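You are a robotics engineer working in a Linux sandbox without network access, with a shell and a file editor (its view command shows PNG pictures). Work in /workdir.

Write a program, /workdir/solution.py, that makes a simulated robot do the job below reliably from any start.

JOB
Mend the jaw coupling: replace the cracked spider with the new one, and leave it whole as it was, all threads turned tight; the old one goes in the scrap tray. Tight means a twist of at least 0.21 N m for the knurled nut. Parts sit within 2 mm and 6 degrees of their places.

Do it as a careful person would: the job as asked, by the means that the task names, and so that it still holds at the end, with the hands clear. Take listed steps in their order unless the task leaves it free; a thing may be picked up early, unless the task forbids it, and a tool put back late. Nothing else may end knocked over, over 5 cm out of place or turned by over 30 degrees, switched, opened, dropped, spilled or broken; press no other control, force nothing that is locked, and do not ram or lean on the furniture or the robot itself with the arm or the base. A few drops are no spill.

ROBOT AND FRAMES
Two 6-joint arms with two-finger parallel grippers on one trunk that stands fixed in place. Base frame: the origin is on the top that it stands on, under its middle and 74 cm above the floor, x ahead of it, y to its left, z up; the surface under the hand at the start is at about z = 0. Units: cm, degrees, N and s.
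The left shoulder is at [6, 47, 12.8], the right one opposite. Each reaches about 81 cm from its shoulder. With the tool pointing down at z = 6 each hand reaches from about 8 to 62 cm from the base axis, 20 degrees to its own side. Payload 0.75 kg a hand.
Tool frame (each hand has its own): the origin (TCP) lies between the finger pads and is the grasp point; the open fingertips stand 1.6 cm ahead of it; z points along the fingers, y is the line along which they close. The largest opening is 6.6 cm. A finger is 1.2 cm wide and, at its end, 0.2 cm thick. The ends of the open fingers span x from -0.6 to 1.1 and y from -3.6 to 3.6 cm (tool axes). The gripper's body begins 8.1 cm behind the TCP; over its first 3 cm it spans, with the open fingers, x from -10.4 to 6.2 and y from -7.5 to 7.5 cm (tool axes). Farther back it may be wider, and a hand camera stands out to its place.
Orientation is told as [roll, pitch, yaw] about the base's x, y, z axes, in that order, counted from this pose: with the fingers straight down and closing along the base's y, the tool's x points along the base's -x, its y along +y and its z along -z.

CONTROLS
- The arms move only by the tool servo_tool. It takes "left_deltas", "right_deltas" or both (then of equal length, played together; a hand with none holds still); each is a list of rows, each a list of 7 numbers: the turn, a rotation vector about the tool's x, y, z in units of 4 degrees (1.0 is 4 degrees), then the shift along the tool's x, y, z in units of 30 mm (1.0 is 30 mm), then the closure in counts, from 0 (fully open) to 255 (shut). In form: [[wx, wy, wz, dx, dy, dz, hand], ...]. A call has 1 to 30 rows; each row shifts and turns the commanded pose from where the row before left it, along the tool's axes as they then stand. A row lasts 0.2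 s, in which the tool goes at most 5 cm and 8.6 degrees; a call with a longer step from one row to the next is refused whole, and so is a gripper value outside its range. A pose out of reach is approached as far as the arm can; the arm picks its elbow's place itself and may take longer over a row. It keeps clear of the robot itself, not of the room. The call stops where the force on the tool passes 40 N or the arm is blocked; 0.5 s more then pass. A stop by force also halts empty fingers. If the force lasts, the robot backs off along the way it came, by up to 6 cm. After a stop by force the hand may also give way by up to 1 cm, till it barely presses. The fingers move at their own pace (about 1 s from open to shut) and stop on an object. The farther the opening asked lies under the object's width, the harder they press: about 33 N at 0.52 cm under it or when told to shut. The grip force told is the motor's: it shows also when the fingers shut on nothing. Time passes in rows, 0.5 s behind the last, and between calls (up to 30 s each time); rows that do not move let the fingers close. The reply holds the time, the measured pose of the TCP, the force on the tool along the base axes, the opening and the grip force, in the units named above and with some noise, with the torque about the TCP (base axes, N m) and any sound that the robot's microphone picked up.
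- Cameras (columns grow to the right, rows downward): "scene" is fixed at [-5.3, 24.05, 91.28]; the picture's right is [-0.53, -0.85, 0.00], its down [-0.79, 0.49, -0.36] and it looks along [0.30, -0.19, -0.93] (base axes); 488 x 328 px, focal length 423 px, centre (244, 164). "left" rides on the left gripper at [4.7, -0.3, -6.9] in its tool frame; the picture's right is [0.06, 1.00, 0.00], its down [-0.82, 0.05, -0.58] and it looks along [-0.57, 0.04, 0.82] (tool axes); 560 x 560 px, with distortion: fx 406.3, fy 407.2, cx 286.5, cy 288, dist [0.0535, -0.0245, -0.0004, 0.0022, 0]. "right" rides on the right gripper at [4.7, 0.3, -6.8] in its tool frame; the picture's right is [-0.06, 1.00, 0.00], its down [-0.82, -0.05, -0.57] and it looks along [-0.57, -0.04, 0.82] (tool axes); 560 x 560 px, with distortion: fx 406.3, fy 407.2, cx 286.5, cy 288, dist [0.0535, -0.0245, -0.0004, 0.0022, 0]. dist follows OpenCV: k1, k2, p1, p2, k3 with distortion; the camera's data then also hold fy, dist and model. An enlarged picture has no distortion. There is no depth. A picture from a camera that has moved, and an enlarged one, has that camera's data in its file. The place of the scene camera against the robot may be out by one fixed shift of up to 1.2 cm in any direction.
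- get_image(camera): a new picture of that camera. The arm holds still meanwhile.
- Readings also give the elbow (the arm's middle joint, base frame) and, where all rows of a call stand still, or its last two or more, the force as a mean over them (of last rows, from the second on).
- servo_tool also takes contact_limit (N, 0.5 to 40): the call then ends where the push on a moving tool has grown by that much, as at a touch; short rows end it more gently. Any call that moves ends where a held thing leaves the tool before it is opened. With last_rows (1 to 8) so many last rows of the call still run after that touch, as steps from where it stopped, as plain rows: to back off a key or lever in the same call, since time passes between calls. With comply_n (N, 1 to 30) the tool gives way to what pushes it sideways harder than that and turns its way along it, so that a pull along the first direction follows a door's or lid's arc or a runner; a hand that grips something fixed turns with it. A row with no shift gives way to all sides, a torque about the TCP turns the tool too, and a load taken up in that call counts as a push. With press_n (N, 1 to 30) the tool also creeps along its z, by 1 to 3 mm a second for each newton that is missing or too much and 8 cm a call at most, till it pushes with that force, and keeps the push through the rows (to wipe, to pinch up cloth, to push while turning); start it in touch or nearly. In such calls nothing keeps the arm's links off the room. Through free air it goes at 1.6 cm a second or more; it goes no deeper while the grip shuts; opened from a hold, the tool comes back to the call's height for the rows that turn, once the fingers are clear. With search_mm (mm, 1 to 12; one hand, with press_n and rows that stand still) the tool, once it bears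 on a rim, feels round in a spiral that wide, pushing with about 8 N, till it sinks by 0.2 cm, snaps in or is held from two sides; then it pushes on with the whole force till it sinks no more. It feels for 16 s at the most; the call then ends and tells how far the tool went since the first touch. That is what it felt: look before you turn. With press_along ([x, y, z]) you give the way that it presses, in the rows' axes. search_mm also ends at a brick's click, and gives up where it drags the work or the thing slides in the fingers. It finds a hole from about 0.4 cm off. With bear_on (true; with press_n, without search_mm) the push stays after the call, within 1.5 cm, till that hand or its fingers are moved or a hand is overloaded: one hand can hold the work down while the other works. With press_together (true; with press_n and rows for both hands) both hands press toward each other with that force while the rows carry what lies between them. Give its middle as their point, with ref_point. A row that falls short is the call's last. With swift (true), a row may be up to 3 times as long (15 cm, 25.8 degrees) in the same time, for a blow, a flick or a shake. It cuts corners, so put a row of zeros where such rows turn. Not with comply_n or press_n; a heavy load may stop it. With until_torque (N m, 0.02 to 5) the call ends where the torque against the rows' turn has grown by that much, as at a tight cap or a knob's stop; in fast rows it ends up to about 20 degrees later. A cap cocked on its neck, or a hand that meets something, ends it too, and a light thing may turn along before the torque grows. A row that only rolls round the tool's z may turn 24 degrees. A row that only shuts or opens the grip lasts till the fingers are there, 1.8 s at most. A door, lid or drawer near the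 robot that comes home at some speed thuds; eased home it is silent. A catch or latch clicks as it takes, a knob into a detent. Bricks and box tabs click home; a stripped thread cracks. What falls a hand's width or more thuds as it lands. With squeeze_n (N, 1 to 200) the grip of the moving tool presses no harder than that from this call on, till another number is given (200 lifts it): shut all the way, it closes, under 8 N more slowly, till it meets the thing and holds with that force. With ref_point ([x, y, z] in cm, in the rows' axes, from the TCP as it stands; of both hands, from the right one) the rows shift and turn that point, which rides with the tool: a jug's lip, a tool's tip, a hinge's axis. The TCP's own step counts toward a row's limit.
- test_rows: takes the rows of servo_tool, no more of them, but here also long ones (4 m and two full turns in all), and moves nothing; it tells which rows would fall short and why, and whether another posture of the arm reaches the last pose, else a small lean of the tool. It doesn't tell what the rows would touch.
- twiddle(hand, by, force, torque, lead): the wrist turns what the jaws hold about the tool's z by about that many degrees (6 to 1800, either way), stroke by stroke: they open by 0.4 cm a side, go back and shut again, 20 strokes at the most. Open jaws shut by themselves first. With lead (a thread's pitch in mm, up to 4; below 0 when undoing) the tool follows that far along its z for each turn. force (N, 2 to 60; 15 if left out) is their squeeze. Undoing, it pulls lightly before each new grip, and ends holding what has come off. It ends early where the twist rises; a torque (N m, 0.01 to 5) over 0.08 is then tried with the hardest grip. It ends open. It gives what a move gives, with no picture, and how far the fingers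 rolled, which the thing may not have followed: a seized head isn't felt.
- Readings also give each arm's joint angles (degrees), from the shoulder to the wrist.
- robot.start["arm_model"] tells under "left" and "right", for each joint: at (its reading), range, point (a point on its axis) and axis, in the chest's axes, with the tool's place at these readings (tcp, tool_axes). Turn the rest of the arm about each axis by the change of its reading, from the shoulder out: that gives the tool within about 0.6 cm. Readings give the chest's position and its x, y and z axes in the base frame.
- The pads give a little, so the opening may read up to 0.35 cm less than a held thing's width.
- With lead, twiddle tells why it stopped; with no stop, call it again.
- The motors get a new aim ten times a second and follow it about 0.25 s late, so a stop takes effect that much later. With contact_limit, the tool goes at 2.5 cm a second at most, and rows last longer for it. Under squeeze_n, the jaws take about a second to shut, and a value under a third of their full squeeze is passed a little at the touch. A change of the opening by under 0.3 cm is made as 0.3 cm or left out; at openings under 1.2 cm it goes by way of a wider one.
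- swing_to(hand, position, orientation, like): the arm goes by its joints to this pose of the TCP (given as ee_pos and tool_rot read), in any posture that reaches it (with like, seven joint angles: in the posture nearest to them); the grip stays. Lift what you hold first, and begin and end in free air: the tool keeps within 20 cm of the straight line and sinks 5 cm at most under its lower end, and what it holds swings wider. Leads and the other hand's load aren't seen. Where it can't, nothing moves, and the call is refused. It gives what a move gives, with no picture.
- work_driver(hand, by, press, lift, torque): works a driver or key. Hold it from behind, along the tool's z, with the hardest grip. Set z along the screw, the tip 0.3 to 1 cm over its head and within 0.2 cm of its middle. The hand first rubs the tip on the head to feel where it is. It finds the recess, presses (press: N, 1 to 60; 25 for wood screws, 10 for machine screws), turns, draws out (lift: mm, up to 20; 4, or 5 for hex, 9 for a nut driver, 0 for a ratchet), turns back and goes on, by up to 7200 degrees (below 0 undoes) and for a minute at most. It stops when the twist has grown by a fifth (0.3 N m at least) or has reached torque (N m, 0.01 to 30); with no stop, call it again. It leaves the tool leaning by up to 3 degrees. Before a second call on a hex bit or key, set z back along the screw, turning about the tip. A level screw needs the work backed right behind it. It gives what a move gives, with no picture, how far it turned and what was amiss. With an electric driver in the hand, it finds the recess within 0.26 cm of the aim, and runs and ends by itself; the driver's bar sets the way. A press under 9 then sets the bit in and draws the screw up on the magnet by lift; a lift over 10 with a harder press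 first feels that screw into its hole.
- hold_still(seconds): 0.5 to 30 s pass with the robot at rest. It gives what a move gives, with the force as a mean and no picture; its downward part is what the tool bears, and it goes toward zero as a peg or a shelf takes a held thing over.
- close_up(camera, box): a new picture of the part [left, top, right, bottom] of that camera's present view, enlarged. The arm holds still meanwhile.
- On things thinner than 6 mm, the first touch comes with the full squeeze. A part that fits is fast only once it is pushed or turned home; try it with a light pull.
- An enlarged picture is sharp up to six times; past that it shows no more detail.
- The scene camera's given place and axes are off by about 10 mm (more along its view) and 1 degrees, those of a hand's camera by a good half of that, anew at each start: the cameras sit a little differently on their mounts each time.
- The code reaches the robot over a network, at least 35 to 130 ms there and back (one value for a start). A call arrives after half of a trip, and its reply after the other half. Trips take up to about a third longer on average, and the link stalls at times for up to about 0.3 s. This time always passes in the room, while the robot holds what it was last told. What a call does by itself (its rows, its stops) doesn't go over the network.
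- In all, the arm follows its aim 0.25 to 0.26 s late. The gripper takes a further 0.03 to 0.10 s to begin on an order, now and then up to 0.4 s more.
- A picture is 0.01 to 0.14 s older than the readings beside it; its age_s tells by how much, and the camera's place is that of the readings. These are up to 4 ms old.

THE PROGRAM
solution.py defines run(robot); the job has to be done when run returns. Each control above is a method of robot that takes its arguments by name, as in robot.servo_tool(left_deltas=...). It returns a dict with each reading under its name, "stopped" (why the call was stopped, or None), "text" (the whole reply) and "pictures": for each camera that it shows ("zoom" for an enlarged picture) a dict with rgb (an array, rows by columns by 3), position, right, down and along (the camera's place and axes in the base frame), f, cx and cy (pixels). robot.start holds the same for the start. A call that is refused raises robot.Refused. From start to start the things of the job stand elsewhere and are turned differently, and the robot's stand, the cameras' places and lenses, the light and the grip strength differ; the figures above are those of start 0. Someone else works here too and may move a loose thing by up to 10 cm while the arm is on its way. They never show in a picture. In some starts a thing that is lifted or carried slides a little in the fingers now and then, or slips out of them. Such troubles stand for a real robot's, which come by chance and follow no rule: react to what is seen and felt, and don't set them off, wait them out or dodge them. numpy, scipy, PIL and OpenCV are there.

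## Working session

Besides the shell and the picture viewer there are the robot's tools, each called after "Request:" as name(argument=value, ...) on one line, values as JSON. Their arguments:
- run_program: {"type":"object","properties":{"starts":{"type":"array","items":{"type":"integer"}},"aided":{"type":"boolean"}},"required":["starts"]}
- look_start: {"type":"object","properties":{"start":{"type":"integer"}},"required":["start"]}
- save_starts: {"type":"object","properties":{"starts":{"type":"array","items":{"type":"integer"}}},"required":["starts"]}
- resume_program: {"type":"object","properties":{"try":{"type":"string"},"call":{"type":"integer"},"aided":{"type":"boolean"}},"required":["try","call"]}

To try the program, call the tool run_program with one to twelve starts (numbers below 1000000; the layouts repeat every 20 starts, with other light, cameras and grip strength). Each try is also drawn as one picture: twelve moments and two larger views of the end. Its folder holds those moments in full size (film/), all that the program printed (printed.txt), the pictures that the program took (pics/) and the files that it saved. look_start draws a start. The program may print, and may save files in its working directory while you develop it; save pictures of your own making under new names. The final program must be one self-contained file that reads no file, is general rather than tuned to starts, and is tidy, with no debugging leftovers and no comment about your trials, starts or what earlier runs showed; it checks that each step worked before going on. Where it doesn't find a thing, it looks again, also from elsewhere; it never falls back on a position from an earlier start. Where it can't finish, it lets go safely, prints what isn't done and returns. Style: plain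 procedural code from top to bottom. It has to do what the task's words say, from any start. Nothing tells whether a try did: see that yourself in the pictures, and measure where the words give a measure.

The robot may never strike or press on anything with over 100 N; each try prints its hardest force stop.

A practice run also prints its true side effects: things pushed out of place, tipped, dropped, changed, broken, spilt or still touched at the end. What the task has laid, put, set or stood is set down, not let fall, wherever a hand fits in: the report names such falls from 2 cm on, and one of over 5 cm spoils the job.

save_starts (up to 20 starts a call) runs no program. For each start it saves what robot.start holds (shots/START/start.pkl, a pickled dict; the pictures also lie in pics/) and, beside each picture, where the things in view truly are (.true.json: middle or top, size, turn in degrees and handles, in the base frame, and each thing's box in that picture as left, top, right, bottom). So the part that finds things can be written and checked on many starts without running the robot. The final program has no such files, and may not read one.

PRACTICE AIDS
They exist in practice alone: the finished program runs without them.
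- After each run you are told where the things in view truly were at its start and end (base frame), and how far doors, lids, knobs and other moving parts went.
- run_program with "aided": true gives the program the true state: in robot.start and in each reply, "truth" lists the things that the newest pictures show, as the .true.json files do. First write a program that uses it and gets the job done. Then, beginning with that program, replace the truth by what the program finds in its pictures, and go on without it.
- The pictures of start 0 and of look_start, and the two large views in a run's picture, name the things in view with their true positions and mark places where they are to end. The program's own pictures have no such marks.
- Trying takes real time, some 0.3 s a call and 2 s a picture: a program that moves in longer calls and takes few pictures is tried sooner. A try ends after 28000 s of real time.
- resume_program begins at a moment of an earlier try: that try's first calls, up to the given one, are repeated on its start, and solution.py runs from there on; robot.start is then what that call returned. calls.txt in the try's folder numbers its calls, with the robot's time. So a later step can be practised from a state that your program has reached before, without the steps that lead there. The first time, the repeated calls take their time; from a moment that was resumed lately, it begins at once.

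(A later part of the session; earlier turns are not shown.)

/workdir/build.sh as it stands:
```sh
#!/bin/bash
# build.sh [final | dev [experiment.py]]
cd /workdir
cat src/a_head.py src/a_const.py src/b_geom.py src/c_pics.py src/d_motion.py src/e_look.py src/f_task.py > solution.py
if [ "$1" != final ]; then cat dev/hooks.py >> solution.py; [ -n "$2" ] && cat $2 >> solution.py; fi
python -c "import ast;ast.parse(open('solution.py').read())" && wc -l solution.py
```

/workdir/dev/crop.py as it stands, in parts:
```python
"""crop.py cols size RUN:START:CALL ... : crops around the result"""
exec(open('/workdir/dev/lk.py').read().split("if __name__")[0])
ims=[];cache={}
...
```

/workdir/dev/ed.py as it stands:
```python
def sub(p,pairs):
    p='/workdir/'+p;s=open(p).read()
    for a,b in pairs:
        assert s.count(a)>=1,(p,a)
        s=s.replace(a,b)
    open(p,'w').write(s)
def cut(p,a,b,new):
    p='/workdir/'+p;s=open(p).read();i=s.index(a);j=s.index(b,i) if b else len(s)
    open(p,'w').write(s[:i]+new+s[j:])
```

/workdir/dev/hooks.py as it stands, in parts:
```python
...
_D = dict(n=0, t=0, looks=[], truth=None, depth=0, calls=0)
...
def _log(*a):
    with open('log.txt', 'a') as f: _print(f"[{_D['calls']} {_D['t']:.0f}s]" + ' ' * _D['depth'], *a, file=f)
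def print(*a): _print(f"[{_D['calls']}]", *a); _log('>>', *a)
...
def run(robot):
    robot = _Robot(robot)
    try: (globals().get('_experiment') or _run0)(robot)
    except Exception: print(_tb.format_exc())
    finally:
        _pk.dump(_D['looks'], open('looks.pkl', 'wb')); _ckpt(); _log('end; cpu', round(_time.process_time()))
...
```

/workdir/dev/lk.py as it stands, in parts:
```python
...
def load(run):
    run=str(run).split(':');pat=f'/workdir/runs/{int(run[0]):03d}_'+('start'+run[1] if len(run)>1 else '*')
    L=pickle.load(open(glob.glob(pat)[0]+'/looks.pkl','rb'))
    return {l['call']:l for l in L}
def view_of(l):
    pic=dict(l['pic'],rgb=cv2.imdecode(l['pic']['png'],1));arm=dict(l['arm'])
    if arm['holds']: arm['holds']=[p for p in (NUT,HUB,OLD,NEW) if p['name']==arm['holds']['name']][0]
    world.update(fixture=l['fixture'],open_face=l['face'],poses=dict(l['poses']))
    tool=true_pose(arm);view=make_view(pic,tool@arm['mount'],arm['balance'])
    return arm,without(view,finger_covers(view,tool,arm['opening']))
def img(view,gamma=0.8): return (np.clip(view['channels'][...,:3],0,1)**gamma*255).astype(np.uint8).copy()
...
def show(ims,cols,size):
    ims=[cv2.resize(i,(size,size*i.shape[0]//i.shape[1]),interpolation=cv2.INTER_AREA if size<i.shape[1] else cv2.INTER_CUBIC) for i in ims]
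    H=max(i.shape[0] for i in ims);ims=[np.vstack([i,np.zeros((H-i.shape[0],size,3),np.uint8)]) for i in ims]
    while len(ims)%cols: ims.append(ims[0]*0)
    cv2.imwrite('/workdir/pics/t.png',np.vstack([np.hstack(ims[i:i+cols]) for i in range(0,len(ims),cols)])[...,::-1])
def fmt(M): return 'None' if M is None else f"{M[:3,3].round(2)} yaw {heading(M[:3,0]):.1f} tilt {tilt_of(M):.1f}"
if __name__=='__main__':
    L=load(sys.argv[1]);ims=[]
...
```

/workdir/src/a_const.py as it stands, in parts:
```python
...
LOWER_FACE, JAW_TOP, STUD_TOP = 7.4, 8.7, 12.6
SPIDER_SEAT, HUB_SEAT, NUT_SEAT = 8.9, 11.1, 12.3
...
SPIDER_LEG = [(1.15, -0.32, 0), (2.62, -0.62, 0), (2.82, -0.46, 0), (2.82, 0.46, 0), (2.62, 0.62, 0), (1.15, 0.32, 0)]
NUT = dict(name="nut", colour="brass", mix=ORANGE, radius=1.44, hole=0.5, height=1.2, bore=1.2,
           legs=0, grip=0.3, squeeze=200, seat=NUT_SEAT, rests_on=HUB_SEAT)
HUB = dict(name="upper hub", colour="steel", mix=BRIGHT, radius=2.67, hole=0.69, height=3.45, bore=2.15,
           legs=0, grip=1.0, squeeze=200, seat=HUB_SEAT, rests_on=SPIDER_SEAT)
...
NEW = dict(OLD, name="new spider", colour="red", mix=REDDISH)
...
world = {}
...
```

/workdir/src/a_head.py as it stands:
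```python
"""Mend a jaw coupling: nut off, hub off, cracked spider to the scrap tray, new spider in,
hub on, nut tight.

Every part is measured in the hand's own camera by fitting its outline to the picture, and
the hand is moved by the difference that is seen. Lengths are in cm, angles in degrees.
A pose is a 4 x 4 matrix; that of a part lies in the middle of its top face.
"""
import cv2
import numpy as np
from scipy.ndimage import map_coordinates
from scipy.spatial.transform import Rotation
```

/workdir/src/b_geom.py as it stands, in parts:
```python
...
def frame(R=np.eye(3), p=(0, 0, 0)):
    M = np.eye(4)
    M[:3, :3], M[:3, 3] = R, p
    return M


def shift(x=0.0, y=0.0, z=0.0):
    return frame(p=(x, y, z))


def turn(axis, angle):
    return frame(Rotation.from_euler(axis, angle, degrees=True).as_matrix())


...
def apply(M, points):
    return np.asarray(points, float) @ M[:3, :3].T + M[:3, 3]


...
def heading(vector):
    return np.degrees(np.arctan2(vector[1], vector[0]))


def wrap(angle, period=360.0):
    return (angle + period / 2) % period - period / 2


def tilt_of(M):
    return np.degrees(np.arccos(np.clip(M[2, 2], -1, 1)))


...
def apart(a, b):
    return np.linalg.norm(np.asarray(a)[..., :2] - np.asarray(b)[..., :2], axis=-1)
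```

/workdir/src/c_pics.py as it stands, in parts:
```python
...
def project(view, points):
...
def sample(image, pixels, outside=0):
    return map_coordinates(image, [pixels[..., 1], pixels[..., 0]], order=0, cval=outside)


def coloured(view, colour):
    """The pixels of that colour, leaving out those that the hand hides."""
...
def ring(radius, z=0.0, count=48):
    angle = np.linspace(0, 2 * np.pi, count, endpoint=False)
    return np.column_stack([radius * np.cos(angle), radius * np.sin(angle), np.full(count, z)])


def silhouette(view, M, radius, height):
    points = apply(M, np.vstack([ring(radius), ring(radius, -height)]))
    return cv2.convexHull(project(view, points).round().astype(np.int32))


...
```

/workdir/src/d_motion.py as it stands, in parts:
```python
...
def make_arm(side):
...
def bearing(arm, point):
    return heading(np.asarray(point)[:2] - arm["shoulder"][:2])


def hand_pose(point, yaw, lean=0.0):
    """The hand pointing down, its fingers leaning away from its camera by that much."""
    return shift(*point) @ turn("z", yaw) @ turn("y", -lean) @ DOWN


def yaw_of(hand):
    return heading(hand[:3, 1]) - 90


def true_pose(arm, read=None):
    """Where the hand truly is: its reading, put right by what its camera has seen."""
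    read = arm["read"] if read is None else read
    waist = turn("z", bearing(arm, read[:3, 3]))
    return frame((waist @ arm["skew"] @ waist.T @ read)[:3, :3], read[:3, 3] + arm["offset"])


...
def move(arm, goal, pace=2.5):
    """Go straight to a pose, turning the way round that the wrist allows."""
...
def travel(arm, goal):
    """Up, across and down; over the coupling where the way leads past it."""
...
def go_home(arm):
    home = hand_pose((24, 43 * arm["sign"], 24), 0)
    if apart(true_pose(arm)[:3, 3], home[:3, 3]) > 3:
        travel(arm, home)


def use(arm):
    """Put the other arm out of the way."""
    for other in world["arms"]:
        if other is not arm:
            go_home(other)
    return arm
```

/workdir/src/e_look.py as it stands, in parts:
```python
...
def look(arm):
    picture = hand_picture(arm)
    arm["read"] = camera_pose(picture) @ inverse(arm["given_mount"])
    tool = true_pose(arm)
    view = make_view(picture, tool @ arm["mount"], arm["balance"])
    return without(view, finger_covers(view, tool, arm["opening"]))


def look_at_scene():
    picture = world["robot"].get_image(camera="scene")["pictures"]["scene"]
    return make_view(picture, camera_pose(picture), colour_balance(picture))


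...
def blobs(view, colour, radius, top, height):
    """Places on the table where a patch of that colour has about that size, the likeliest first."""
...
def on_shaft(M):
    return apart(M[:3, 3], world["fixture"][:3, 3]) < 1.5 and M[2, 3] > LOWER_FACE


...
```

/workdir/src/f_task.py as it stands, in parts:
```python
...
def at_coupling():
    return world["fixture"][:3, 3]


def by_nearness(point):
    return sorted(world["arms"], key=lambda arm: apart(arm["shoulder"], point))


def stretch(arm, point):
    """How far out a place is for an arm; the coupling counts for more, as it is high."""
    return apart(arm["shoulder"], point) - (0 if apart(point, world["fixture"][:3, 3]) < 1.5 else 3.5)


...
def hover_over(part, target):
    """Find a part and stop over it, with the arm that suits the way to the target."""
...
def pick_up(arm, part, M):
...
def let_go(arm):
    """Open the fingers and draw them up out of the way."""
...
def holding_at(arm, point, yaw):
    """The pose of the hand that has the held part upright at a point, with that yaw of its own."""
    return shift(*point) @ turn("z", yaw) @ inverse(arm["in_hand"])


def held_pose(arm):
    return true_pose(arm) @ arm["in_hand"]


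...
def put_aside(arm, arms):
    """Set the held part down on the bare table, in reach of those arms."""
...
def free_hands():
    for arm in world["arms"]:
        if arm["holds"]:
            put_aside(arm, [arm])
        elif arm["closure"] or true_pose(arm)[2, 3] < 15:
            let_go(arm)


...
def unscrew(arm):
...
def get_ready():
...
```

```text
    carry(arm, part, M, at_coupling(), lambda arm: put_aside(arm, [arm]))
    ~~~~~^^^^^^^^^^^^^^^^^^^^^^^^^^^^^^^^^^^^^^^^^^^^^^^^^^^^^^^^^^^^^^^^
  File "solution.py", line 1123, in carry
    pick_up(arm, part, M)
    ~~~~~~~^^^^^^^^^^^^^^
  File "solution.py", line 1387, in w
    try: r = fn(*a, **k)
             ~~^^^^^^^^^
  File "solution.py", line 981, in pick_up
    elif not lift_to(arm, STUD_TOP + part["height"] + 0.8):
             ~~~~~~~^^^^^^^^^^^^^^^^^^^^^^^^^^^^^^^^^^^^^^
  File "solution.py", line 994, in lift_to
    return climb(arm, true_pose(arm)[:3, 3] + [0, 0, top - held_pose(arm)[2, 3]], give=1.6, slack=0.1)
  File "solution.py", line 1387, in w
    try: r = fn(*a, **k)
             ~~^^^^^^^^^
  File "solution.py", line 529, in climb
    if not nudge(arm, np.r_[0, 0, 0, aside, way * stride]):
           ~~~~~^^^^^^^^^^^^^^^^^^^^^^^^^^^^^^^^^^^^^^^^^^
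  File "solution.py", line 501, in nudge
    stopped = send(arm, rows_for(arm, change + jacobian(arm) @ extra, pace=0.8))["stopped"]
              ~~~~^^^^^^^^^^^^^^^^^^^^^^^^^^^^^^^^^^^^^^^^^^^^^^^^^^^^^^^^^^^^^^
  File "solution.py", line 453, in send
    raise Mishap(f"the {part['name']} slipped out of the fingers")
<run_path>.Mishap: the nut slipped out of the fingers

During handling of the above exception, another exception occurred:

Traceback (most recent call last):
  File "solution.py", line 1441, in run
    try: (globals().get('_experiment') or _run0)(robot)
         ~~~~~~~~~~~~~~~~~~~~~~~~~~~~~~~~~~~~~~~^^^^^^^
  File "solution.py", line 1484, in _experiment
    t = [t for t in _D['truth'] if tr and str(t['centre']) in tr]
                                              ~^^^^^^^^^^
KeyError: 'centre'

start 17: the program ran to its end; ended at 239 s after 158 calls; force stops 0; side effects: none; picture: runs/020_start17/film.png
truly, at the start (base frame, cm): new spider middle [18.0, -16.2, 0.8], turned -77.0 degrees; upper coupling hub middle [29.0, 0.0, 9.4], turned -90.0 degrees; knurled nut middle [29.0, 0.0, 11.7], turned -90.0 degrees; cracked spider middle [29.0, 0.0, 8.2], turned -90.0 degrees; scrap top [18.8, 15.6, 0.4], turned -69.0 degrees; scrap tray middle [18.8, 15.6, 1.5], turned -69.0 degrees; leaflet middle [52.6, 0.0, 13.3], turned -106.0 degrees
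truly, at the end (base frame, cm): new spider middle [18.0, -16.2, 0.8], turned -77.0 degrees; upper coupling hub middle [29.0, 0.0, 9.4], turned -90.0 degrees; knurled nut middle [35.7, -8.8, 0.6], turned -178.0 degrees; cracked spider middle [29.0, 0.0, 8.2], turned -90.0 degrees; scrap top [18.8, 15.6, 0.4], turned -69.0 degrees; leaflet middle [52.6, 0.0, 13.3], turned -106.0 degrees; scrap tray middle [18.8, 15.6, 1.5], turned -69.0 degrees
[158] DROPPED nut hand [ -0. -14.  15.] axis [29. -1.] TRUE [35.7, -8.8, 0.6] -178.0 0
[158] Traceback (most recent call last):
  File "solution.py", line 1475, in _experiment
    if step(): break
       ~~~~^^
  File "solution.py", line 1471, in <lambda>
    for part, step in ((NUT, lambda: take_off(NUT)), (HUB, lambda: take_off(HUB)), (OLD, scrap_old_spider), (NEW, lambda: put_on(NEW))):
                                     ~~~~~~~~^^^^^
  File "solution.py", line 1387, in w
    try: r = fn(*a, **k)
             ~~^^^^^^^^^
  File "solution.py", line 1253, in take_off
    carry(arm, part, M, at_coupling(), lambda arm: put_aside(arm, [arm]))
    ~~~~~^^^^^^^^^^^^^^^^^^^^^^^^^^^^^^^^^^^^^^^^^^^^^^^^^^^^^^^^^^^^^^^^
  File "solution.py", line 1125, in carry
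    deliver(arm)
    ~~~~~~~^^^^^
  File "solution.py", line 1253, in <lambda>
    carry(arm, part, M, at_coupling(), lambda arm: put_aside(arm, [arm]))
                                                   ~~~~~~~~~^^^^^^^^^^^^
  File "solution.py", line 1038, in put_aside
    if set_down(arm, spot):
       ~~~~~~~~^^^^^^^^^^^
  File "solution.py", line 1387, in w
    try: r = fn(*a, **k)
             ~~^^^^^^^^^
  File "solution.py", line 1022, in set_down
    travel(arm, shift(z=4) @ hand)
    ~~~~~~^^^^^^^^^^^^^^^^^^^^^^^^
  File "solution.py", line 1464, in travel_
    travel0(arm, goal); _D['drop'] = None
    ~~~~~~~^^^^^^^^^^^
  File "solution.py", line 560, in travel
    move(arm, shift(z=max(level, min(now[2, 3], 20)) - goal[2, 3]) @ goal)
    ~~~~^^^^^^^^^^^^^^^^^^^^^^^^^^^^^^^^^^^^^^^^^^^^^^^^^^^^^^^^^^^^^^^^^^
  File "solution.py", line 487, in move
    stopped = send(arm, rows_for(arm, difference(now, unspun), spin, pace))["stopped"]
              ~~~~^^^^^^^^^^^^^^^^^^^^^^^^^^^^^^^^^^^^^^^^^^^^^^^^^^^^^^^^^
  File "solution.py", line 453, in send
    raise Mishap(f"the {part['name']} slipped out of the fingers")
<run_path>.Mishap: the nut slipped out of the fingers

During handling of the above exception, another exception occurred:

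Traceback (most recent call last):
  File "solution.py", line 1441, in run
    try: (globals().get('_experiment') or _run0)(robot)
         ~~~~~~~~~~~~~~~~~~~~~~~~~~~~~~~~~~~~~~~^^^^^^^
  File "solution.py", line 1484, in _experiment
    t = [t for t in _D['truth'] if tr and str(t['centre']) in tr]
                                              ~^^^^^^^^^^
KeyError: 'centre'
```

```bash
cd /workdir && python - <<'E'
exec(open('dev/ed.py').read())
sub('dev/hooks.py',[("    except Exception: print(_tb.format_exc())","    except Exception as e: _log(_tb.format_exc()); print('CRASH', repr(e)[:200])")])
E
cat > dev/xdrop.py <<'E'
import random
def _true(part):
    key = {'nut': 'knurled nut', 'upper hub': 'upper coupling hub'}.get(part['name'], part['name'])
    for t in _D['truth'] or []:
        if t['name'] == key: return t
def _drop(arm, part, rnd):
    a = rnd.uniform(100, 280) if arm['side'] == 'right' else rnd.uniform(80, 260)
    out = apply(turn('z', a), [1, 0, 0]); top = STUD_TOP + part['height'] + 0.8
    yaw = heading(held_pose(arm)[:3, 0]) + wrap(bearing(arm, at_coupling()) - yaw_of(true_pose(arm)))
    travel(arm, holding_at(arm, at_coupling() + [0, 0, top + 0.5] + rnd.uniform(0, 2.5) * out, yaw))
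    _D['drop'] = rnd.choice([1, 2, 2, 3, 3, 4])
    try: move(arm, shift(*(15 * out)) @ true_pose(arm))
    except Mishap: pass
    _D['drop'] = None
    let_go(arm); world['robot'].hold_still(seconds=3); move(arm, shift(z=24 - true_pose(arm)[2, 3]) @ true_pose(arm)); look(arm); t = _true(part)
    if not t:
        go_home(arm); look_at_scene(); t = _true(part)
    if not t: print('LOST', part['name']); return False
    c = np.array(t['centre']); print('DROP', part['name'], (c - at_coupling()).round(1), 'tilt', t['tilt'])
    world['poses'][part['name']] = shift(c[0], c[1], c[2] + part['height'] / 2)
    flat = abs(wrap(t['tilt'], 180)) < 3 and c[2] < part['height'] / 2 + 0.15
    if (not flat or part is HUB and t['tilt'] > 90 or apart(c, at_coupling()) < 10) and c[2] > -1:
        arm = use(by_nearness(c)[0]); near = apart(c, at_coupling()) < 13
        for yaw, z in ((0, 16 if near else 9), (80, 16 if near else 10), (-100, 16)):
            travel(arm, hand_pose(np.r_[c[:2], max(z, c[2] + 5)], bearing(arm, c) + yaw)); look(arm); _D['looks'][-1].update(dropped=part['name'], guess=shift(*c))
        return False
    return flat
def _experiment(robot):
    rnd = random.Random(int(abs(robot.start['left_ee_pos'][0] * 1000 + robot.start['right_ee_pos'][1] * 77777)))
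    world.clear(); world.update(robot=robot, poses={}); world['arms'] = [make_arm('right'), make_arm('left')]
    get_ready()
    for part, n in ((NUT, 4), (NEW, 3), (HUB, 3)):
        if part is HUB and apart(world['poses']['nut'][:3, 3], at_coupling()) < 4: break
        world['open_face'] = SPIDER_SEAT if part is HUB else HUB_SEAT
        for _ in range(n + 1):
            try:
                free_hands()
                arm, M = hover_over(part, at_coupling())
                if part is NUT and on_shaft(M):
                    unscrew(arm); arm, M = hover_over(part, at_coupling())
                pick_up(arm, part, M)
                if stretch(arm, at_coupling()) > 57.3: put_aside(arm, world['arms']); continue
                if not _drop(arm, part, rnd): break
            except Mishap as m: _log('mishap', m)
            except Unfinished as m: print(m); break
E
./build.sh dev dev/xdrop.py
```

```text
1500 solution.py
```

Request:
run_program(starts=[0,1,2,3,4,5,6,7,8,9,10,17], aided=true)

```text
start 0: the program ran to its end; ended at 383 s after 275 calls; force stops 0; side effects: none; picture: runs/021_start0/film.png
truly, at the start (base frame, cm): new spider middle [21.5, -6.6, 0.8], turned 156.0 degrees; upper coupling hub middle [29.0, 5.0, 9.4], turned -90.0 degrees; knurled nut middle [29.0, 5.0, 11.7], turned -90.0 degrees; cracked spider middle [29.0, 5.0, 8.2], turned -90.0 degrees; scrap top [25.7, 23.2, 0.4], turned -53.0 degrees; scrap tray middle [25.7, 23.2, 1.5], turned -53.0 degrees; leaflet middle [53.0, 9.4, 13.3], turned -103.0 degrees
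truly, at the end (base frame, cm): new spider middle [25.4, 29.9, 3.1], turned 179.0 degrees; upper coupling hub middle [-0.4, 21.8, 1.7], turned 145.0 degrees; knurled nut middle [26.5, 22.9, 1.0], turned -35.0 degrees; cracked spider middle [29.0, 5.0, 8.2], turned -90.0 degrees; scrap top [25.8, 23.3, 0.4], turned -53.0 degrees; scrap tray middle [25.8, 23.3, 1.5], turned -53.0 degrees
[178] DROP nut [-2.6 17.1  1. ] tilt 180
[222] DROP new spider [-3.7 24.1  3.1] tilt 130
[267] DROP upper hub [-29.5  16.    1.7] tilt 180

start 1: the program ran to its end; ended at 517 s after 325 calls; force stops 0; side effects: none; picture: runs/021_start1/film.png
truly, at the start (base frame, cm): new spider middle [19.8, -20.6, 0.8], turned 111.0 degrees; upper coupling hub middle [34.0, -5.0, 9.4], turned -90.0 degrees; knurled nut middle [34.0, -5.0, 11.7], turned -90.0 degrees; cracked spider middle [34.0, -5.0, 8.2], turned -90.0 degrees; scrap top [30.7, 17.1, 0.4], turned -59.0 degrees; scrap tray middle [30.7, 17.1, 1.5], turned -59.0 degrees; leaflet middle [57.0, -5.9, 13.3], turned -108.0 degrees
truly, at the end (base frame, cm): new spider middle [31.7, 4.7, 0.8], turned 133.0 degrees; upper coupling hub middle [52.3, 15.2, 1.7], turned -120.0 degrees; knurled nut middle [22.2, -2.5, 1.5], turned 89.0 degrees; cracked spider middle [34.0, -5.0, 8.2], turned -90.0 degrees; scrap top [30.7, 17.1, 0.4], turned -59.0 degrees; scrap tray middle [30.7, 17.1, 1.5], turned -59.0 degrees
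[148] DROP nut [-11.6   1.8   1.5] tilt 90
[184] DROP new spider [ -8.7 -10.3   0.8] tilt 0
[209] DROP new spider [-2.1  9.   0.8] tilt 0
[325] the upper hub is nowhere to be seen

start 2: the program ran to its end; ended at 421 s after 292 calls; force stops 0; side effects: wc spider on the floor; picture: runs/021_start2/film.png
truly, at the start (base frame, cm): new spider middle [25.8, -16.7, 0.8], turned -57.0 degrees; upper coupling hub middle [34.0, -5.0, 9.4], turned -90.0 degrees; knurled nut middle [34.0, -5.0, 11.7], turned -90.0 degrees; cracked spider middle [34.0, -5.0, 8.2], turned -90.0 degrees; scrap top [41.2, 16.7, 0.4], turned -94.0 degrees; leaflet middle [59.6, -16.1, 13.3], turned -104.0 degrees; scrap tray middle [41.2, 16.7, 1.5], turned -94.0 degrees
truly, at the end (base frame, cm): upper coupling hub middle [23.7, -35.0, 2.7], turned -152.0 degrees; knurled nut middle [24.9, -0.4, 0.6], turned 149.0 degrees; cracked spider middle [34.0, -5.0, 8.2], turned -90.0 degrees; scrap top [41.2, 16.7, 0.4], turned -94.0 degrees; scrap tray middle [41.2, 16.7, 1.5], turned -94.0 degrees; leaflet middle [59.6, -16.1, 13.3], turned -104.0 degrees
[185] DROP nut [-8.8  4.   0.6] tilt 0
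[220] DROP new spider [-11.6  -3.9   0.8] tilt 180
[250] DROP new spider [-45.7  21.5 -71.2] tilt 90
[284] DROP upper hub [-10.  -30.6   2.7] tilt 90

start 3: the program ran to its end; ended at 499 s after 353 calls; force stops 0; side effects: none; picture: runs/021_start3/film.png
truly, at the start (base frame, cm): new spider middle [20.4, -11.6, 0.8], turned 135.0 degrees; upper coupling hub middle [29.0, 0.0, 9.4], turned -90.0 degrees; knurled nut middle [29.0, 0.0, 11.7], turned -90.0 degrees; cracked spider middle [29.0, 0.0, 8.2], turned -90.0 degrees; scrap top [29.2, 16.4, 0.4], turned -92.0 degrees; scrap tray middle [29.2, 16.4, 1.5], turned -92.0 degrees; leaflet middle [53.9, 5.5, 13.3], turned -100.0 degrees
truly, at the end (base frame, cm): 
[153] DROP nut [-16.7  -8.2   0.6] tilt 180
[207] DROP nut [-0.2 21.1  1. ] tilt 180
[242] DROP new spider [-32.1 -16.5   0.8] tilt 0
[318] LOST new spider
[353] LOST upper hub

start 4: the program ran to its end; ended at 453 s after 338 calls; force stops 0; side effects: none; picture: runs/021_start4/film.png
truly, at the start (base frame, cm): new spider middle [22.8, -13.6, 0.8], turned 95.0 degrees; upper coupling hub middle [19.0, 0.0, 9.4], turned -90.0 degrees; knurled nut middle [19.0, 0.0, 11.7], turned -90.0 degrees; cracked spider middle [19.0, 0.0, 8.2], turned -90.0 degrees; scrap top [23.3, 24.4, 0.4], turned -62.0 degrees; leaflet middle [47.6, -3.9, 13.3], turned -82.0 degrees; scrap tray middle [23.3, 24.4, 1.5], turned -62.0 degrees
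truly, at the end (base frame, cm): new spider middle [7.5, -2.8, 1.7], turned 146.0 degrees; upper coupling hub middle [15.3, -16.4, 1.7], turned 93.0 degrees; knurled nut middle [8.4, -1.0, 0.6], turned 29.0 degrees; cracked spider middle [19.0, 0.0, 8.2], turned -90.0 degrees; scrap top [23.3, 24.4, 0.4], turned -62.0 degrees; scrap tray middle [23.3, 24.4, 1.5], turned -62.0 degrees; leaflet middle [47.6, -3.9, 13.3], turned -82.0 degrees
[147] DROP nut [-10.6  -0.8   0.6] tilt 180
[242] DROP new spider [  2.8 -56.6   0.8] tilt 0
[269] DROP new spider [  1.1 -12.8   0.8] tilt 180
[293] DROP new spider [-11.5  -2.6   1.7] tilt 158
[330] DROP upper hub [ -3.7 -16.2   1.7] tilt 180

start 5: the program ran to its end; ended at 429 s after 325 calls; force stops 0; side effects: none; picture: runs/021_start5/film.png
truly, at the start (base frame, cm): new spider middle [46.4, -29.9, 0.8], turned -101.0 degrees; upper coupling hub middle [34.0, -5.0, 9.4], turned -90.0 degrees; knurled nut middle [34.0, -5.0, 11.7], turned -90.0 degrees; cracked spider middle [34.0, -5.0, 8.2], turned -90.0 degrees; scrap top [25.8, 18.9, 0.4], turned -107.0 degrees; scrap tray middle [25.8, 18.9, 1.5], turned -107.0 degrees; leaflet middle [57.9, 4.9, 13.3], turned -71.0 degrees
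truly, at the end (base frame, cm): 
[159] DROP nut [ 40.5 -57.1   0.6] tilt 180
[257] DROP new spider [  7.2 -35.8   0.8] tilt 180
[281] DROP new spider [ -9.6 -32.3   2.7] tilt 90
[325] LOST upper hub

start 6: the program ran to its end; ended at 419 s after 292 calls; force stops 0; side effects: none; picture: runs/021_start6/film.png
truly, at the start (base frame, cm): new spider middle [15.5, -22.0, 0.8], turned 64.0 degrees; upper coupling hub middle [29.0, -10.0, 9.4], turned -90.0 degrees; knurled nut middle [29.0, -10.0, 11.7], turned -90.0 degrees; cracked spider middle [29.0, -10.0, 8.2], turned -90.0 degrees; scrap top [27.8, 8.1, 0.4], turned -68.0 degrees; leaflet middle [55.4, -2.2, 13.3], turned -105.0 degrees; scrap tray middle [27.8, 8.1, 1.5], turned -68.0 degrees
truly, at the end (base frame, cm): new spider middle [33.8, -17.3, 1.7], turned 142.0 degrees; upper coupling hub middle [-2.2, 11.8, 1.7], turned -159.0 degrees; knurled nut middle [14.1, -4.4, 0.6], turned -16.0 degrees; cracked spider middle [29.0, -10.0, 8.2], turned -90.0 degrees; scrap top [27.8, 8.1, 0.4], turned -68.0 degrees; scrap tray middle [27.8, 8.1, 1.5], turned -68.0 degrees
[185] DROP nut [-12.9   4.5   1.5] tilt 90
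[216] DROP new spider [-15.2  -0.9   0.8] tilt 180
[238] DROP new spider [ 4.3 -6.7  1.7] tilt 158
[282] DROP upper hub [-31.7  22.4   1.7] tilt 180

start 7: the program ran to its end; ended at 456 s after 302 calls; force stops 0; side effects: none; picture: runs/021_start7/film.png
truly, at the start (base frame, cm): new spider middle [26.0, -16.6, 0.8], turned -153.0 degrees; upper coupling hub middle [34.0, -5.0, 9.4], turned -90.0 degrees; knurled nut middle [34.0, -5.0, 11.7], turned -90.0 degrees; cracked spider middle [34.0, -5.0, 8.2], turned -90.0 degrees; scrap top [24.4, 17.9, 0.4], turned -74.0 degrees; scrap tray middle [24.4, 17.9, 1.5], turned -74.0 degrees; leaflet middle [59.5, -7.9, 13.3], turned -81.0 degrees
truly, at the end (base frame, cm): new spider middle [10.4, 0.6, 2.7], turned 98.0 degrees; upper coupling hub middle [34.0, -5.0, 9.4], turned -90.0 degrees; knurled nut middle [32.0, -5.7, 11.7], turned 43.0 degrees; scrap top [24.4, 17.9, 0.4], turned -74.0 degrees; scrap tray middle [24.4, 17.9, 1.5], turned -74.0 degrees
[185] DROP nut [ -5.7 -12.5   0.6] tilt 180
[208] DROP nut [-2.9  0.9 11.7] tilt 180
[242] DROP new spider [-22.5  -2.9   0.8] tilt 0
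[270] DROP new spider [-15.6  -7.7   0.8] tilt 0
[293] DROP new spider [-24.5   7.2   2.7] tilt 90

start 8: the program ran to its end; ended at 420 s after 289 calls; force stops 0; side effects: wc hub on the floor; wc nut on the floor; picture: runs/021_start8/film.png
truly, at the start (base frame, cm): new spider middle [34.7, -14.5, 0.8], turned -58.0 degrees; upper coupling hub middle [34.0, 0.0, 9.4], turned -90.0 degrees; knurled nut middle [34.0, 0.0, 11.7], turned -90.0 degrees; cracked spider middle [34.0, 0.0, 8.2], turned -90.0 degrees; scrap top [35.4, 27.8, 0.4], turned -88.0 degrees; scrap tray middle [35.4, 27.8, 1.5], turned -88.0 degrees; leaflet middle [62.5, 11.2, 13.3], turned -87.0 degrees
truly, at the end (base frame, cm): new spider middle [48.9, 6.4, 2.7], turned -167.0 degrees; upper coupling hub middle [-9.5, 88.6, -71.3], turned 171.0 degrees; cracked spider middle [34.0, 0.0, 8.2], turned -90.0 degrees; scrap top [35.4, 27.8, 0.4], turned -88.0 degrees; scrap tray middle [35.4, 27.8, 1.5], turned -88.0 degrees; leaflet middle [62.6, 11.2, 13.3], turned -87.0 degrees
[161] DROP nut [-11.8   1.1   0.6] tilt 0
[187] DROP nut [-14.   -6.6   0.6] tilt 180
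[214] DROP nut [-386.6 -709.   -72.5] tilt 90
[245] DROP new spider [14.7  7.7  2.7] tilt 90
[289] DROP upper hub [-43.7  89.9 -71.3] tilt 90

start 9: the program ran to its end; ended at 316 s after 222 calls; force stops 0; side effects: none; picture: runs/021_start9/film.png
truly, at the start (base frame, cm): new spider middle [18.2, -28.1, 0.8], turned 122.0 degrees; upper coupling hub middle [24.0, -5.0, 9.4], turned -90.0 degrees; knurled nut middle [24.0, -5.0, 11.7], turned -90.0 degrees; cracked spider middle [24.0, -5.0, 8.2], turned -90.0 degrees; scrap top [19.0, 18.8, 0.4], turned -98.0 degrees; leaflet middle [48.1, -16.1, 13.3], turned -96.0 degrees; scrap tray middle [19.0, 18.8, 1.5], turned -98.0 degrees
truly, at the end (base frame, cm): 
[156] DROP nut [15.  -2.6  1.5] tilt 90
[189] LOST new spider
[222] LOST upper hub

start 10: the program ran to its end; ended at 382 s after 282 calls; force stops 0; side effects: none; picture: runs/021_start10/film.png
truly, at the start (base frame, cm): new spider middle [17.0, -14.8, 0.8], turned 110.0 degrees; upper coupling hub middle [24.0, 5.0, 9.4], turned -90.0 degrees; knurled nut middle [24.0, 5.0, 11.7], turned -90.0 degrees; cracked spider middle [24.0, 5.0, 8.2], turned -90.0 degrees; scrap top [21.7, 22.9, 0.4], turned -86.0 degrees; leaflet middle [48.2, 6.7, 13.3], turned -101.0 degrees; scrap tray middle [21.7, 22.9, 1.5], turned -86.0 degrees
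truly, at the end (base frame, cm): 
[193] DROP nut [1.1 6.9 1.6] tilt 180
[232] DROP new spider [-7.   0.9  1.5] tilt 17
[282] LOST upper hub

start 17: the program ran to its end; ended at 570 s after 377 calls; force stops 0; side effects: wc hub on the floor; picture: runs/021_start17/film.png
truly, at the start (base frame, cm): new spider middle [18.0, -16.2, 0.8], turned -77.0 degrees; upper coupling hub middle [29.0, 0.0, 9.4], turned -90.0 degrees; knurled nut middle [29.0, 0.0, 11.7], turned -90.0 degrees; cracked spider middle [29.0, 0.0, 8.2], turned -90.0 degrees; scrap top [18.8, 15.6, 0.4], turned -69.0 degrees; scrap tray middle [18.8, 15.6, 1.5], turned -69.0 degrees; leaflet middle [52.6, 0.0, 13.3], turned -106.0 degrees
truly, at the end (base frame, cm): new spider middle [19.3, 7.6, 2.8], turned 172.0 degrees; knurled nut middle [3.3, 6.4, 0.6], turned 6.0 degrees; cracked spider middle [29.0, 0.0, 8.2], turned -90.0 degrees; scrap top [18.6, 16.4, 0.4], turned -71.0 degrees; scrap tray middle [18.6, 16.4, 1.5], turned -71.0 degrees; leaflet middle [55.1, -0.4, 13.3], turned -101.0 degrees
[158] DROP nut [-20.1  -4.2   0.6] tilt 180
[185] DROP nut [-25.8   7.    0.6] tilt 0
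[261] DROP new spider [-9.5  7.   2.6] tilt 135
[302] DROP upper hub [-300.3 -121.9  -72.3] tilt 180
[377] the upper hub is nowhere to be seen
```

```bash
cd /workdir && cat > dev/drops.py <<'E'
exec(open('/workdir/dev/lk.py').read().split("if __name__")[0])
KEY={'nut': 'knurled nut', 'upper hub': 'upper coupling hub'}
def drops(runs=(21,)):
    out=[]
    for r in runs:
      for d in sorted(glob.glob(f'/workdir/runs/{r:03d}_*')):
        s=d.split('start')[1]
        for c,l in load(f'{r}:{s}').items():
            if 'dropped' in l:
                t=[t for t in l['truth'] if t['name']==KEY.get(l['dropped'],l['dropped'])]
                out.append((f'{r}:{s}:{c}',l,t[0] if t else None))
    return out
def crop(v,p,half,size,text,im=None):
    u=project(v,p)[0];d=np.linalg.norm(p-v['camera'][:3,3]);h=int(406*half/d)
    im=np.pad(img(v) if im is None else im,((900,900),(900,900),(0,0)));u=np.clip(u,-300,860)
    im=im[int(u[1])+900-h:int(u[1])+900+h,int(u[0])+900-h:int(u[0])+900+h]
    im=cv2.resize(im,(size,)*2,interpolation=cv2.INTER_CUBIC);cv2.putText(im,text,(3,14),0,0.45,(255,0,255),1);return im
if __name__=='__main__':
    D=[d for d in drops() if d[1]['dropped']==sys.argv[1]];ims=[]
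    print(D[0][2])
    for i,(k,l,t) in enumerate(D):
        if i%3==2: continue
        arm,v=view_of(l);ims.append(crop(v,l['guess'][:3,3],float(sys.argv[2]),170,k+f" t{t['tilt'] if t else ''}"))
    show(ims,8,170)
E
rm -f pics/t.png; python dev/drops.py nut 4; cp pics/t.png pics/a.png; python dev/drops.py "new spider" 6 >/dev/null; cp pics/t.png pics/b.png;  python dev/drops.py "upper hub" 6 >/dev/null; python -c "
import cv2,numpy as np
cv2.imwrite('pics/t2.png',np.vstack([cv2.imread('pics/'+n+'.png') for n in 'abt']))"
```

```text
{'name': 'knurled nut', 'centre': [26.5, 22.9, 1.0], 'size': [2.9, 2.9, 1.2], 'yaw': -35.0, 'tilt': 180, 'foot_top_z': [0.4, 1.6]}
```

View /workdir/pics/t2.png

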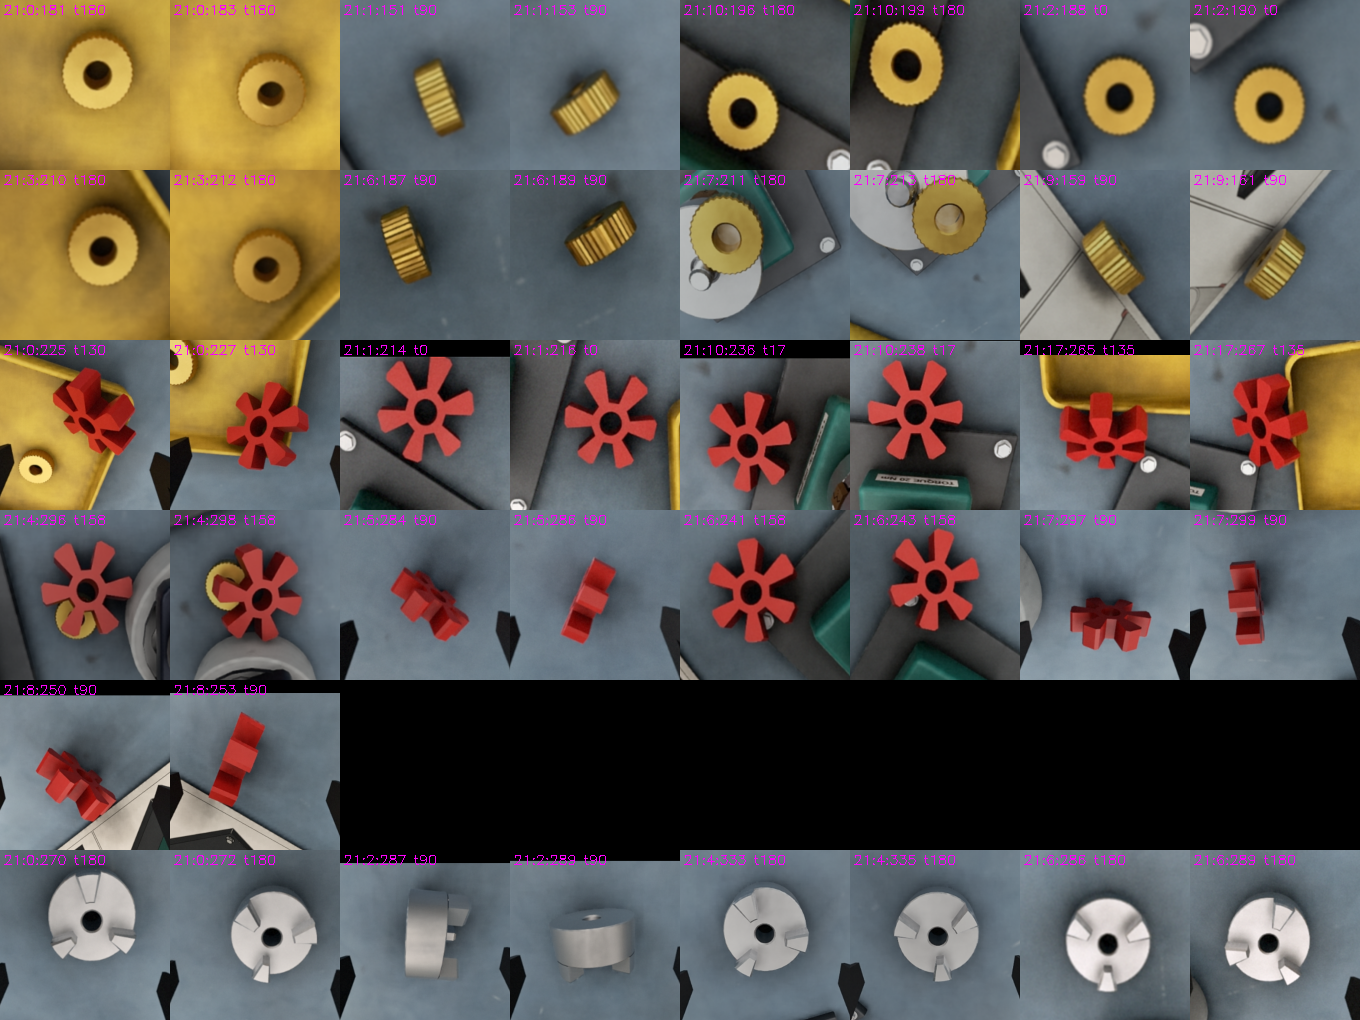

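```bash
cd /workdir && ls runs/019_start23/film; python -c "
import cv2,glob,numpy as np
fs=sorted(glob.glob('runs/019_start23/film/*'))
im=[cv2.imread(f) for f in fs];print([i.shape for i in im][:3])
sel=[im[i] for i in (1,4,7,9)]
sel=[cv2.resize(i,(640,640*i.shape[0]//i.shape[1])) for i in sel]
cv2.imwrite('pics/t.png',np.vstack([np.hstack(sel[:2]),np.hstack(sel[2:])]))"
```

```text
00_0s.png
01_35s.png
02_54s.png
03_93s.png
04_135s.png
05_172s.png
06_240s.png
07_295s.png
08_409s.png
09_563s.png
10_630s.png
11_718s.png
[(400, 640, 3), (400, 640, 3), (400, 640, 3)]
```

View /workdir/pics/t.png

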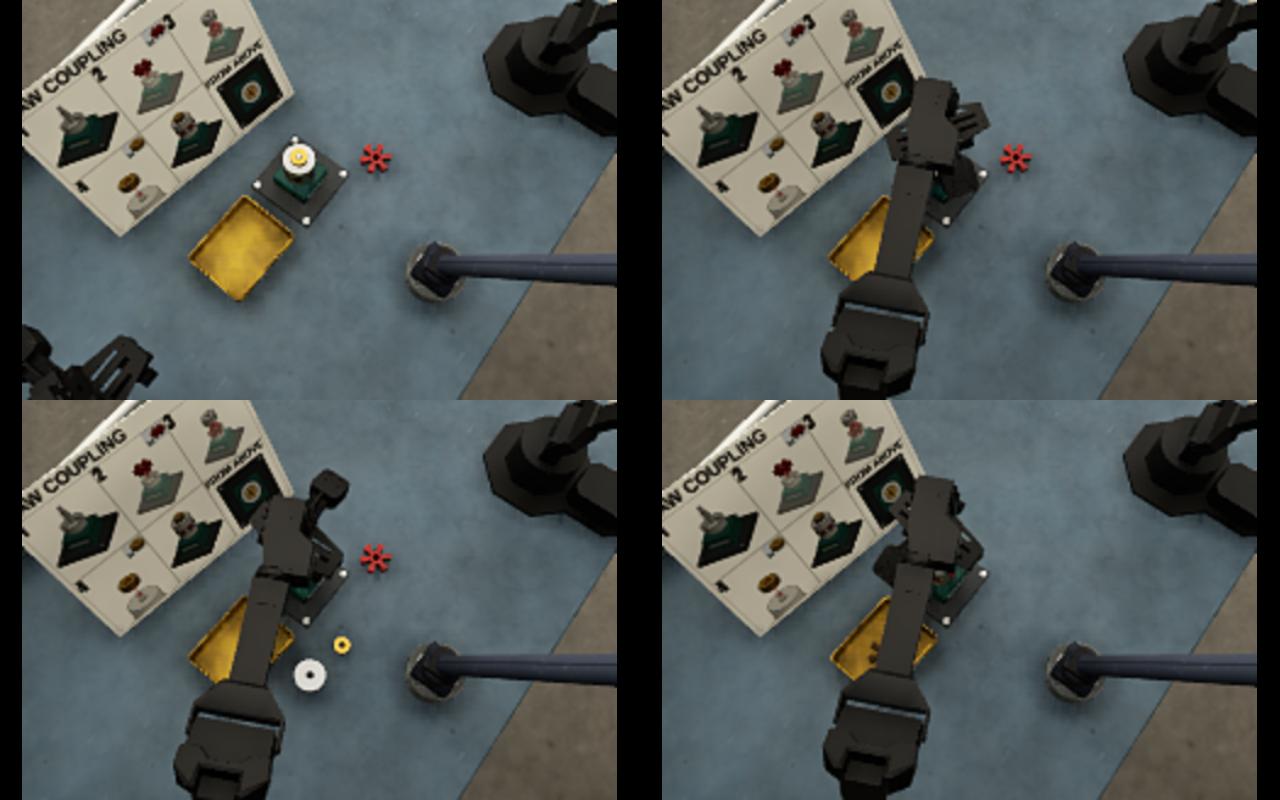

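```bash
cd /workdir && cat > dev/tsil.py <<'E'
exec(open('/workdir/dev/drops.py').read().split("if __name__=='__main__':\n    D=")[0])
from scipy.optimize import minimize
HUB_JAW = [(1.25, -0.3, 0), (2.62, -0.62, 0), (2.62, 0.62, 0), (1.25, 0.3, 0)]
def convex_pieces(part):
    def prism(corners, top, foot):
        return np.vstack([np.add(corners, [0, 0, top]), np.add(corners, [0, 0, foot])])
    if part["legs"]:
        return [prism(apply(turn("z", angle), SPIDER_LEG + [(0, 0, 0)]), 0, -part["height"]) for angle in range(0, 360, 60)] + [prism(ring(1.15, 0, 12), 0, -part["height"])]
    jaws = [prism(apply(turn("z", angle), HUB_JAW), -part["bore"], -part["height"]) for angle in (0, 120, 240)]
    return [prism(ring(part["radius"], 0, 16), 0, -part["bore"])] + jaws * (part is HUB)

def match_shape(view, part, place, floor, leanings):
    pieces = convex_pieces(part)
    points, cuts = np.vstack(pieces), np.cumsum([len(piece) for piece in pieces])[:-1]
    middle = np.array([0, 0, -part["height"] / 2])
    left, top, width, height = cv2.boundingRect(silhouette(view, shift(*place[:2], floor + 2 * part["radius"]), part["radius"] + 1.0, 2 * part["radius"]))
    pixels = np.stack(np.meshgrid(np.arange(width) + left, np.arange(height) + top), -1)
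    patch, in_sight = sample(coloured(view, part["colour"]), pixels), 1 - sample(view["blind"], pixels, outside=1)
    count, labels = cv2.connectedComponents(cv2.morphologyEx(patch, cv2.MORPH_CLOSE, np.ones((5, 5), np.uint8)))
    sizes = np.bincount(labels.ravel(), minlength=2)[1:]
    patch = np.uint8(labels == 1 + sizes.argmax())
    def pose(v):
        M = frame(Rotation.from_euler("ZYZ", v[2:], degrees=True).as_matrix()) @ shift(*-middle)
        z = floor - apply(M, points)[:, 2].min()
        eye = view["camera"][:3, 3]
        xy = eye[:2] + (place[:2] + v[:2] - eye[:2]) * (z - eye[2]) / (place[2] - eye[2])
        return shift(*xy, z) @ M
    def mismatch(v):
        drawn = np.zeros_like(patch)
        for piece in np.split(((project(view, apply(pose(v), points)) - [left, top]) * 8).astype(np.int32), cuts):
            cv2.fillConvexPoly(drawn, cv2.convexHull(piece), 1, shift=3)
        drawn &= in_sight
        return np.count_nonzero(drawn ^ patch) / max(np.count_nonzero(drawn | patch), 1)
    def refine(v, rounds):
        simplex = v + np.vstack([np.zeros(5), np.diag([0.3, 0.3, 15, 12, 12])])
        r = minimize(mismatch, v, method="Nelder-Mead", options=dict(initial_simplex=simplex, maxfev=rounds, xatol=0.5, fatol=1e-3))
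        return r.fun, r.x
    tried = sorted((refine(np.r_[0, 0, leaning], 40) for leaning in leanings), key=lambda e: e[0])
    worst, v = min((refine(refine(v, 150)[1], 150) for _, v in tried[:5]), key=lambda e: e[0])
    return pose(v), 1 - worst, patch

if __name__=='__main__':
    part={'nut':NUT,'new':NEW,'hub':HUB}[sys.argv[1]];ims=[]
    for k,l,t in drops():
        if l['dropped']!=part['name'] or t is None: continue
        if part is NUT and t['tilt']!=90: continue
        arm,v=view_of(l);t0=time.time()
        bs=blobs(v,part['colour'],part['radius'],part['radius']*1.6,part['radius']*1.6)
        bs=sorted(bs,key=lambda M:apart(M[:3,3],t['centre']))
        if not bs: print(k,'no blob');continue
        place=bs[0][:3,3]*[1,1,0.5]
        L=[(h,tl,s) for h in range(0,360,45) for tl in ((20,50,90) if part is not HUB else (20,90,160)) for s in ((0,30) if part['legs'] else (0,) if part is NUT else (0,40,80))]
        M,q,patch=match_shape(v,part,place,0.0,L)
        c=apply(M,[0,0,-part['height']/2])
        print(k,f"q {q:.2f} tilt {tilt_of(M):.0f} true {t['tilt']} head {heading(M[:3,2]):.0f} err {(c-t['centre']).round(1)} {time.time()-t0:.1f}s")
        im=img(v)
        for p in convex_pieces(part): cv2.polylines(im,[cv2.convexHull(project(v,apply(M,p)).round().astype(np.int32))],True,(0,255,0),1)
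        ims.append(crop(v,c,part['radius']*1.6,130,k,im))
    show(ims,10,130)
E
python dev/tsil.py nut; cp pics/t.png pics/a.png; python dev/tsil.py new; cp pics/t.png pics/b.png; python dev/tsil.py hub; python -c "
import cv2,numpy as np
cv2.imwrite('pics/t2.png',np.vstack([cv2.imread('pics/'+n+'.png') for n in 'abt']))"
```

```text
21:1:151 q 0.96 tilt 92 true 90 head -180 err [-0.3  0.7 -0.1] 0.2s
21:1:153 q 0.93 tilt 85 true 90 head -179 err [-0.4  0.8 -0. ] 0.2s
21:1:155 q 0.93 tilt 87 true 90 head 2 err [-0.4  0.9 -0. ] 0.2s
21:6:187 q 0.93 tilt 94 true 90 head -179 err [ 0.7 -0.7 -0. ] 0.2s
21:6:189 q 0.91 tilt 83 true 90 head -176 err [ 0.6 -0.6 -0. ] 0.2s
21:6:192 q 0.90 tilt 98 true 90 head -177 err [ 0.8 -0.6 -0. ] 0.2s
21:9:159 q 0.91 tilt 89 true 90 head -3 err [-0.1  0.3 -0.1] 0.2s
21:9:161 q 0.97 tilt 89 true 90 head 178 err [-0.2  0.4 -0.1] 0.2s
21:9:164 q 0.94 tilt 89 true 90 head -1 err [-0.3  0.4 -0.1] 0.2s
21:0:225 q 0.93 tilt 49 true 130 head -91 err [ 0.1  0.7 -0.5] 0.4s
21:0:227 q 0.87 tilt 52 true 130 head -90 err [-0.1  0.7 -0.4] 0.4s
21:0:230 q 0.94 tilt 50 true 130 head -90 err [-0.1  0.5 -0.4] 0.4s
21:1:214 q 0.87 tilt 3 true 0 head 96 err [-0.4  0.6  0.1] 0.4s
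21:1:216 q 0.87 tilt 1 true 0 head -22 err [-0.6  0.8  0. ] 0.4s
21:1:219 q 0.88 tilt 1 true 0 head 101 err [-0.6  0.4  0. ] 0.4s
21:10:236 q 0.82 tilt 15 true 17 head 56 err [-0.8 -1.5 -0.1] 0.4s
21:10:238 q 0.87 tilt 17 true 17 head -180 err [-0.6 -1.3  0. ] 0.4s
21:10:241 q 0.78 tilt 14 true 17 head 159 err [-0.7 -1.4 -0.1] 0.4s
21:17:265 q 0.93 tilt 46 true 135 head -72 err [ 0.2 -0.6 -0. ] 0.4s
21:17:267 q 0.94 tilt 47 true 135 head -72 err [ 0.1 -0.6 -0. ] 0.4s
21:17:270 q 0.92 tilt 47 true 135 head -71 err [ 0.1 -0.8 -0. ] 0.4s
21:4:296 q 0.87 tilt 19 true 158 head -112 err [-0.1 -0.2 -0.1] 0.4s
21:4:298 q 0.84 tilt 20 true 158 head -110 err [-0.1 -0.2 -0. ] 0.4s
21:4:300 q 0.78 tilt 16 true 158 head -162 err [-0.1 -0.4 -0.2] 0.4s
21:5:284 q 0.96 tilt 91 true 90 head 169 err [ 0.3  0.7 -0. ] 0.4s
21:5:286 q 0.97 tilt 90 true 90 head -10 err [ 0.5  0.8 -0. ] 0.4s
21:5:289 q 0.97 tilt 90 true 90 head -11 err [ 0.4  0.7 -0. ] 0.4s
21:6:241 q 0.84 tilt 20 true 158 head -105 err [ 0.5 -0.7 -0.1] 0.4s
21:6:243 q 0.86 tilt 23 true 158 head -98 err [ 0.5 -0.6  0. ] 0.4s
21:6:246 q 0.77 tilt 23 true 158 head -99 err [ 0.5 -0.6  0. ] 0.4s
21:7:297 q 0.95 tilt 92 true 90 head 93 err [ 0.6 -1.9 -0. ] 0.4s
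21:7:299 q 0.95 tilt 92 true 90 head 93 err [ 0.7 -1.8  0. ] 0.4s
21:7:302 q 0.98 tilt 89 true 90 head -86 err [ 0.7 -1.8 -0. ] 0.4s
21:8:250 q 0.97 tilt 90 true 90 head 103 err [ 0.7 -1.2 -0. ] 0.4s
21:8:253 q 0.98 tilt 89 true 90 head -78 err [ 0.8 -1.2  0. ] 0.5s
21:8:256 q 0.95 tilt 91 true 90 head 101 err [ 0.7 -1.  -0. ] 0.4s
21:0:270 no blob
21:0:272 q 0.34 tilt 29 true 180 head 21 err [19.7 -1.3  0.7] 0.4s
21:0:275 no blob
21:2:287 q 0.83 tilt 87 true 90 head -68 err [ 0.5  0.7 -0. ] 0.5s
21:2:289 q 0.82 tilt 104 true 90 head -63 err [-0.2  1.2  0.3] 0.5s
21:2:292 q 0.85 tilt 81 true 90 head -67 err [0.1 0.3 0.2] 0.5s
21:4:333 q 0.89 tilt 178 true 180 head 56 err [-0.  -0.2  0.1] 0.5s
21:4:335 q 0.90 tilt 178 true 180 head 134 err [-0.1 -0.1  0.1] 0.5s
21:4:338 q 0.92 tilt 174 true 180 head -45 err [-0.1 -0.1  0.3] 0.4s
21:6:286 no blob
21:6:289 q 0.76 tilt 169 true 180 head -116 err [ 3.3 -9.8  0.5] 0.5s
21:6:292 no blob
```

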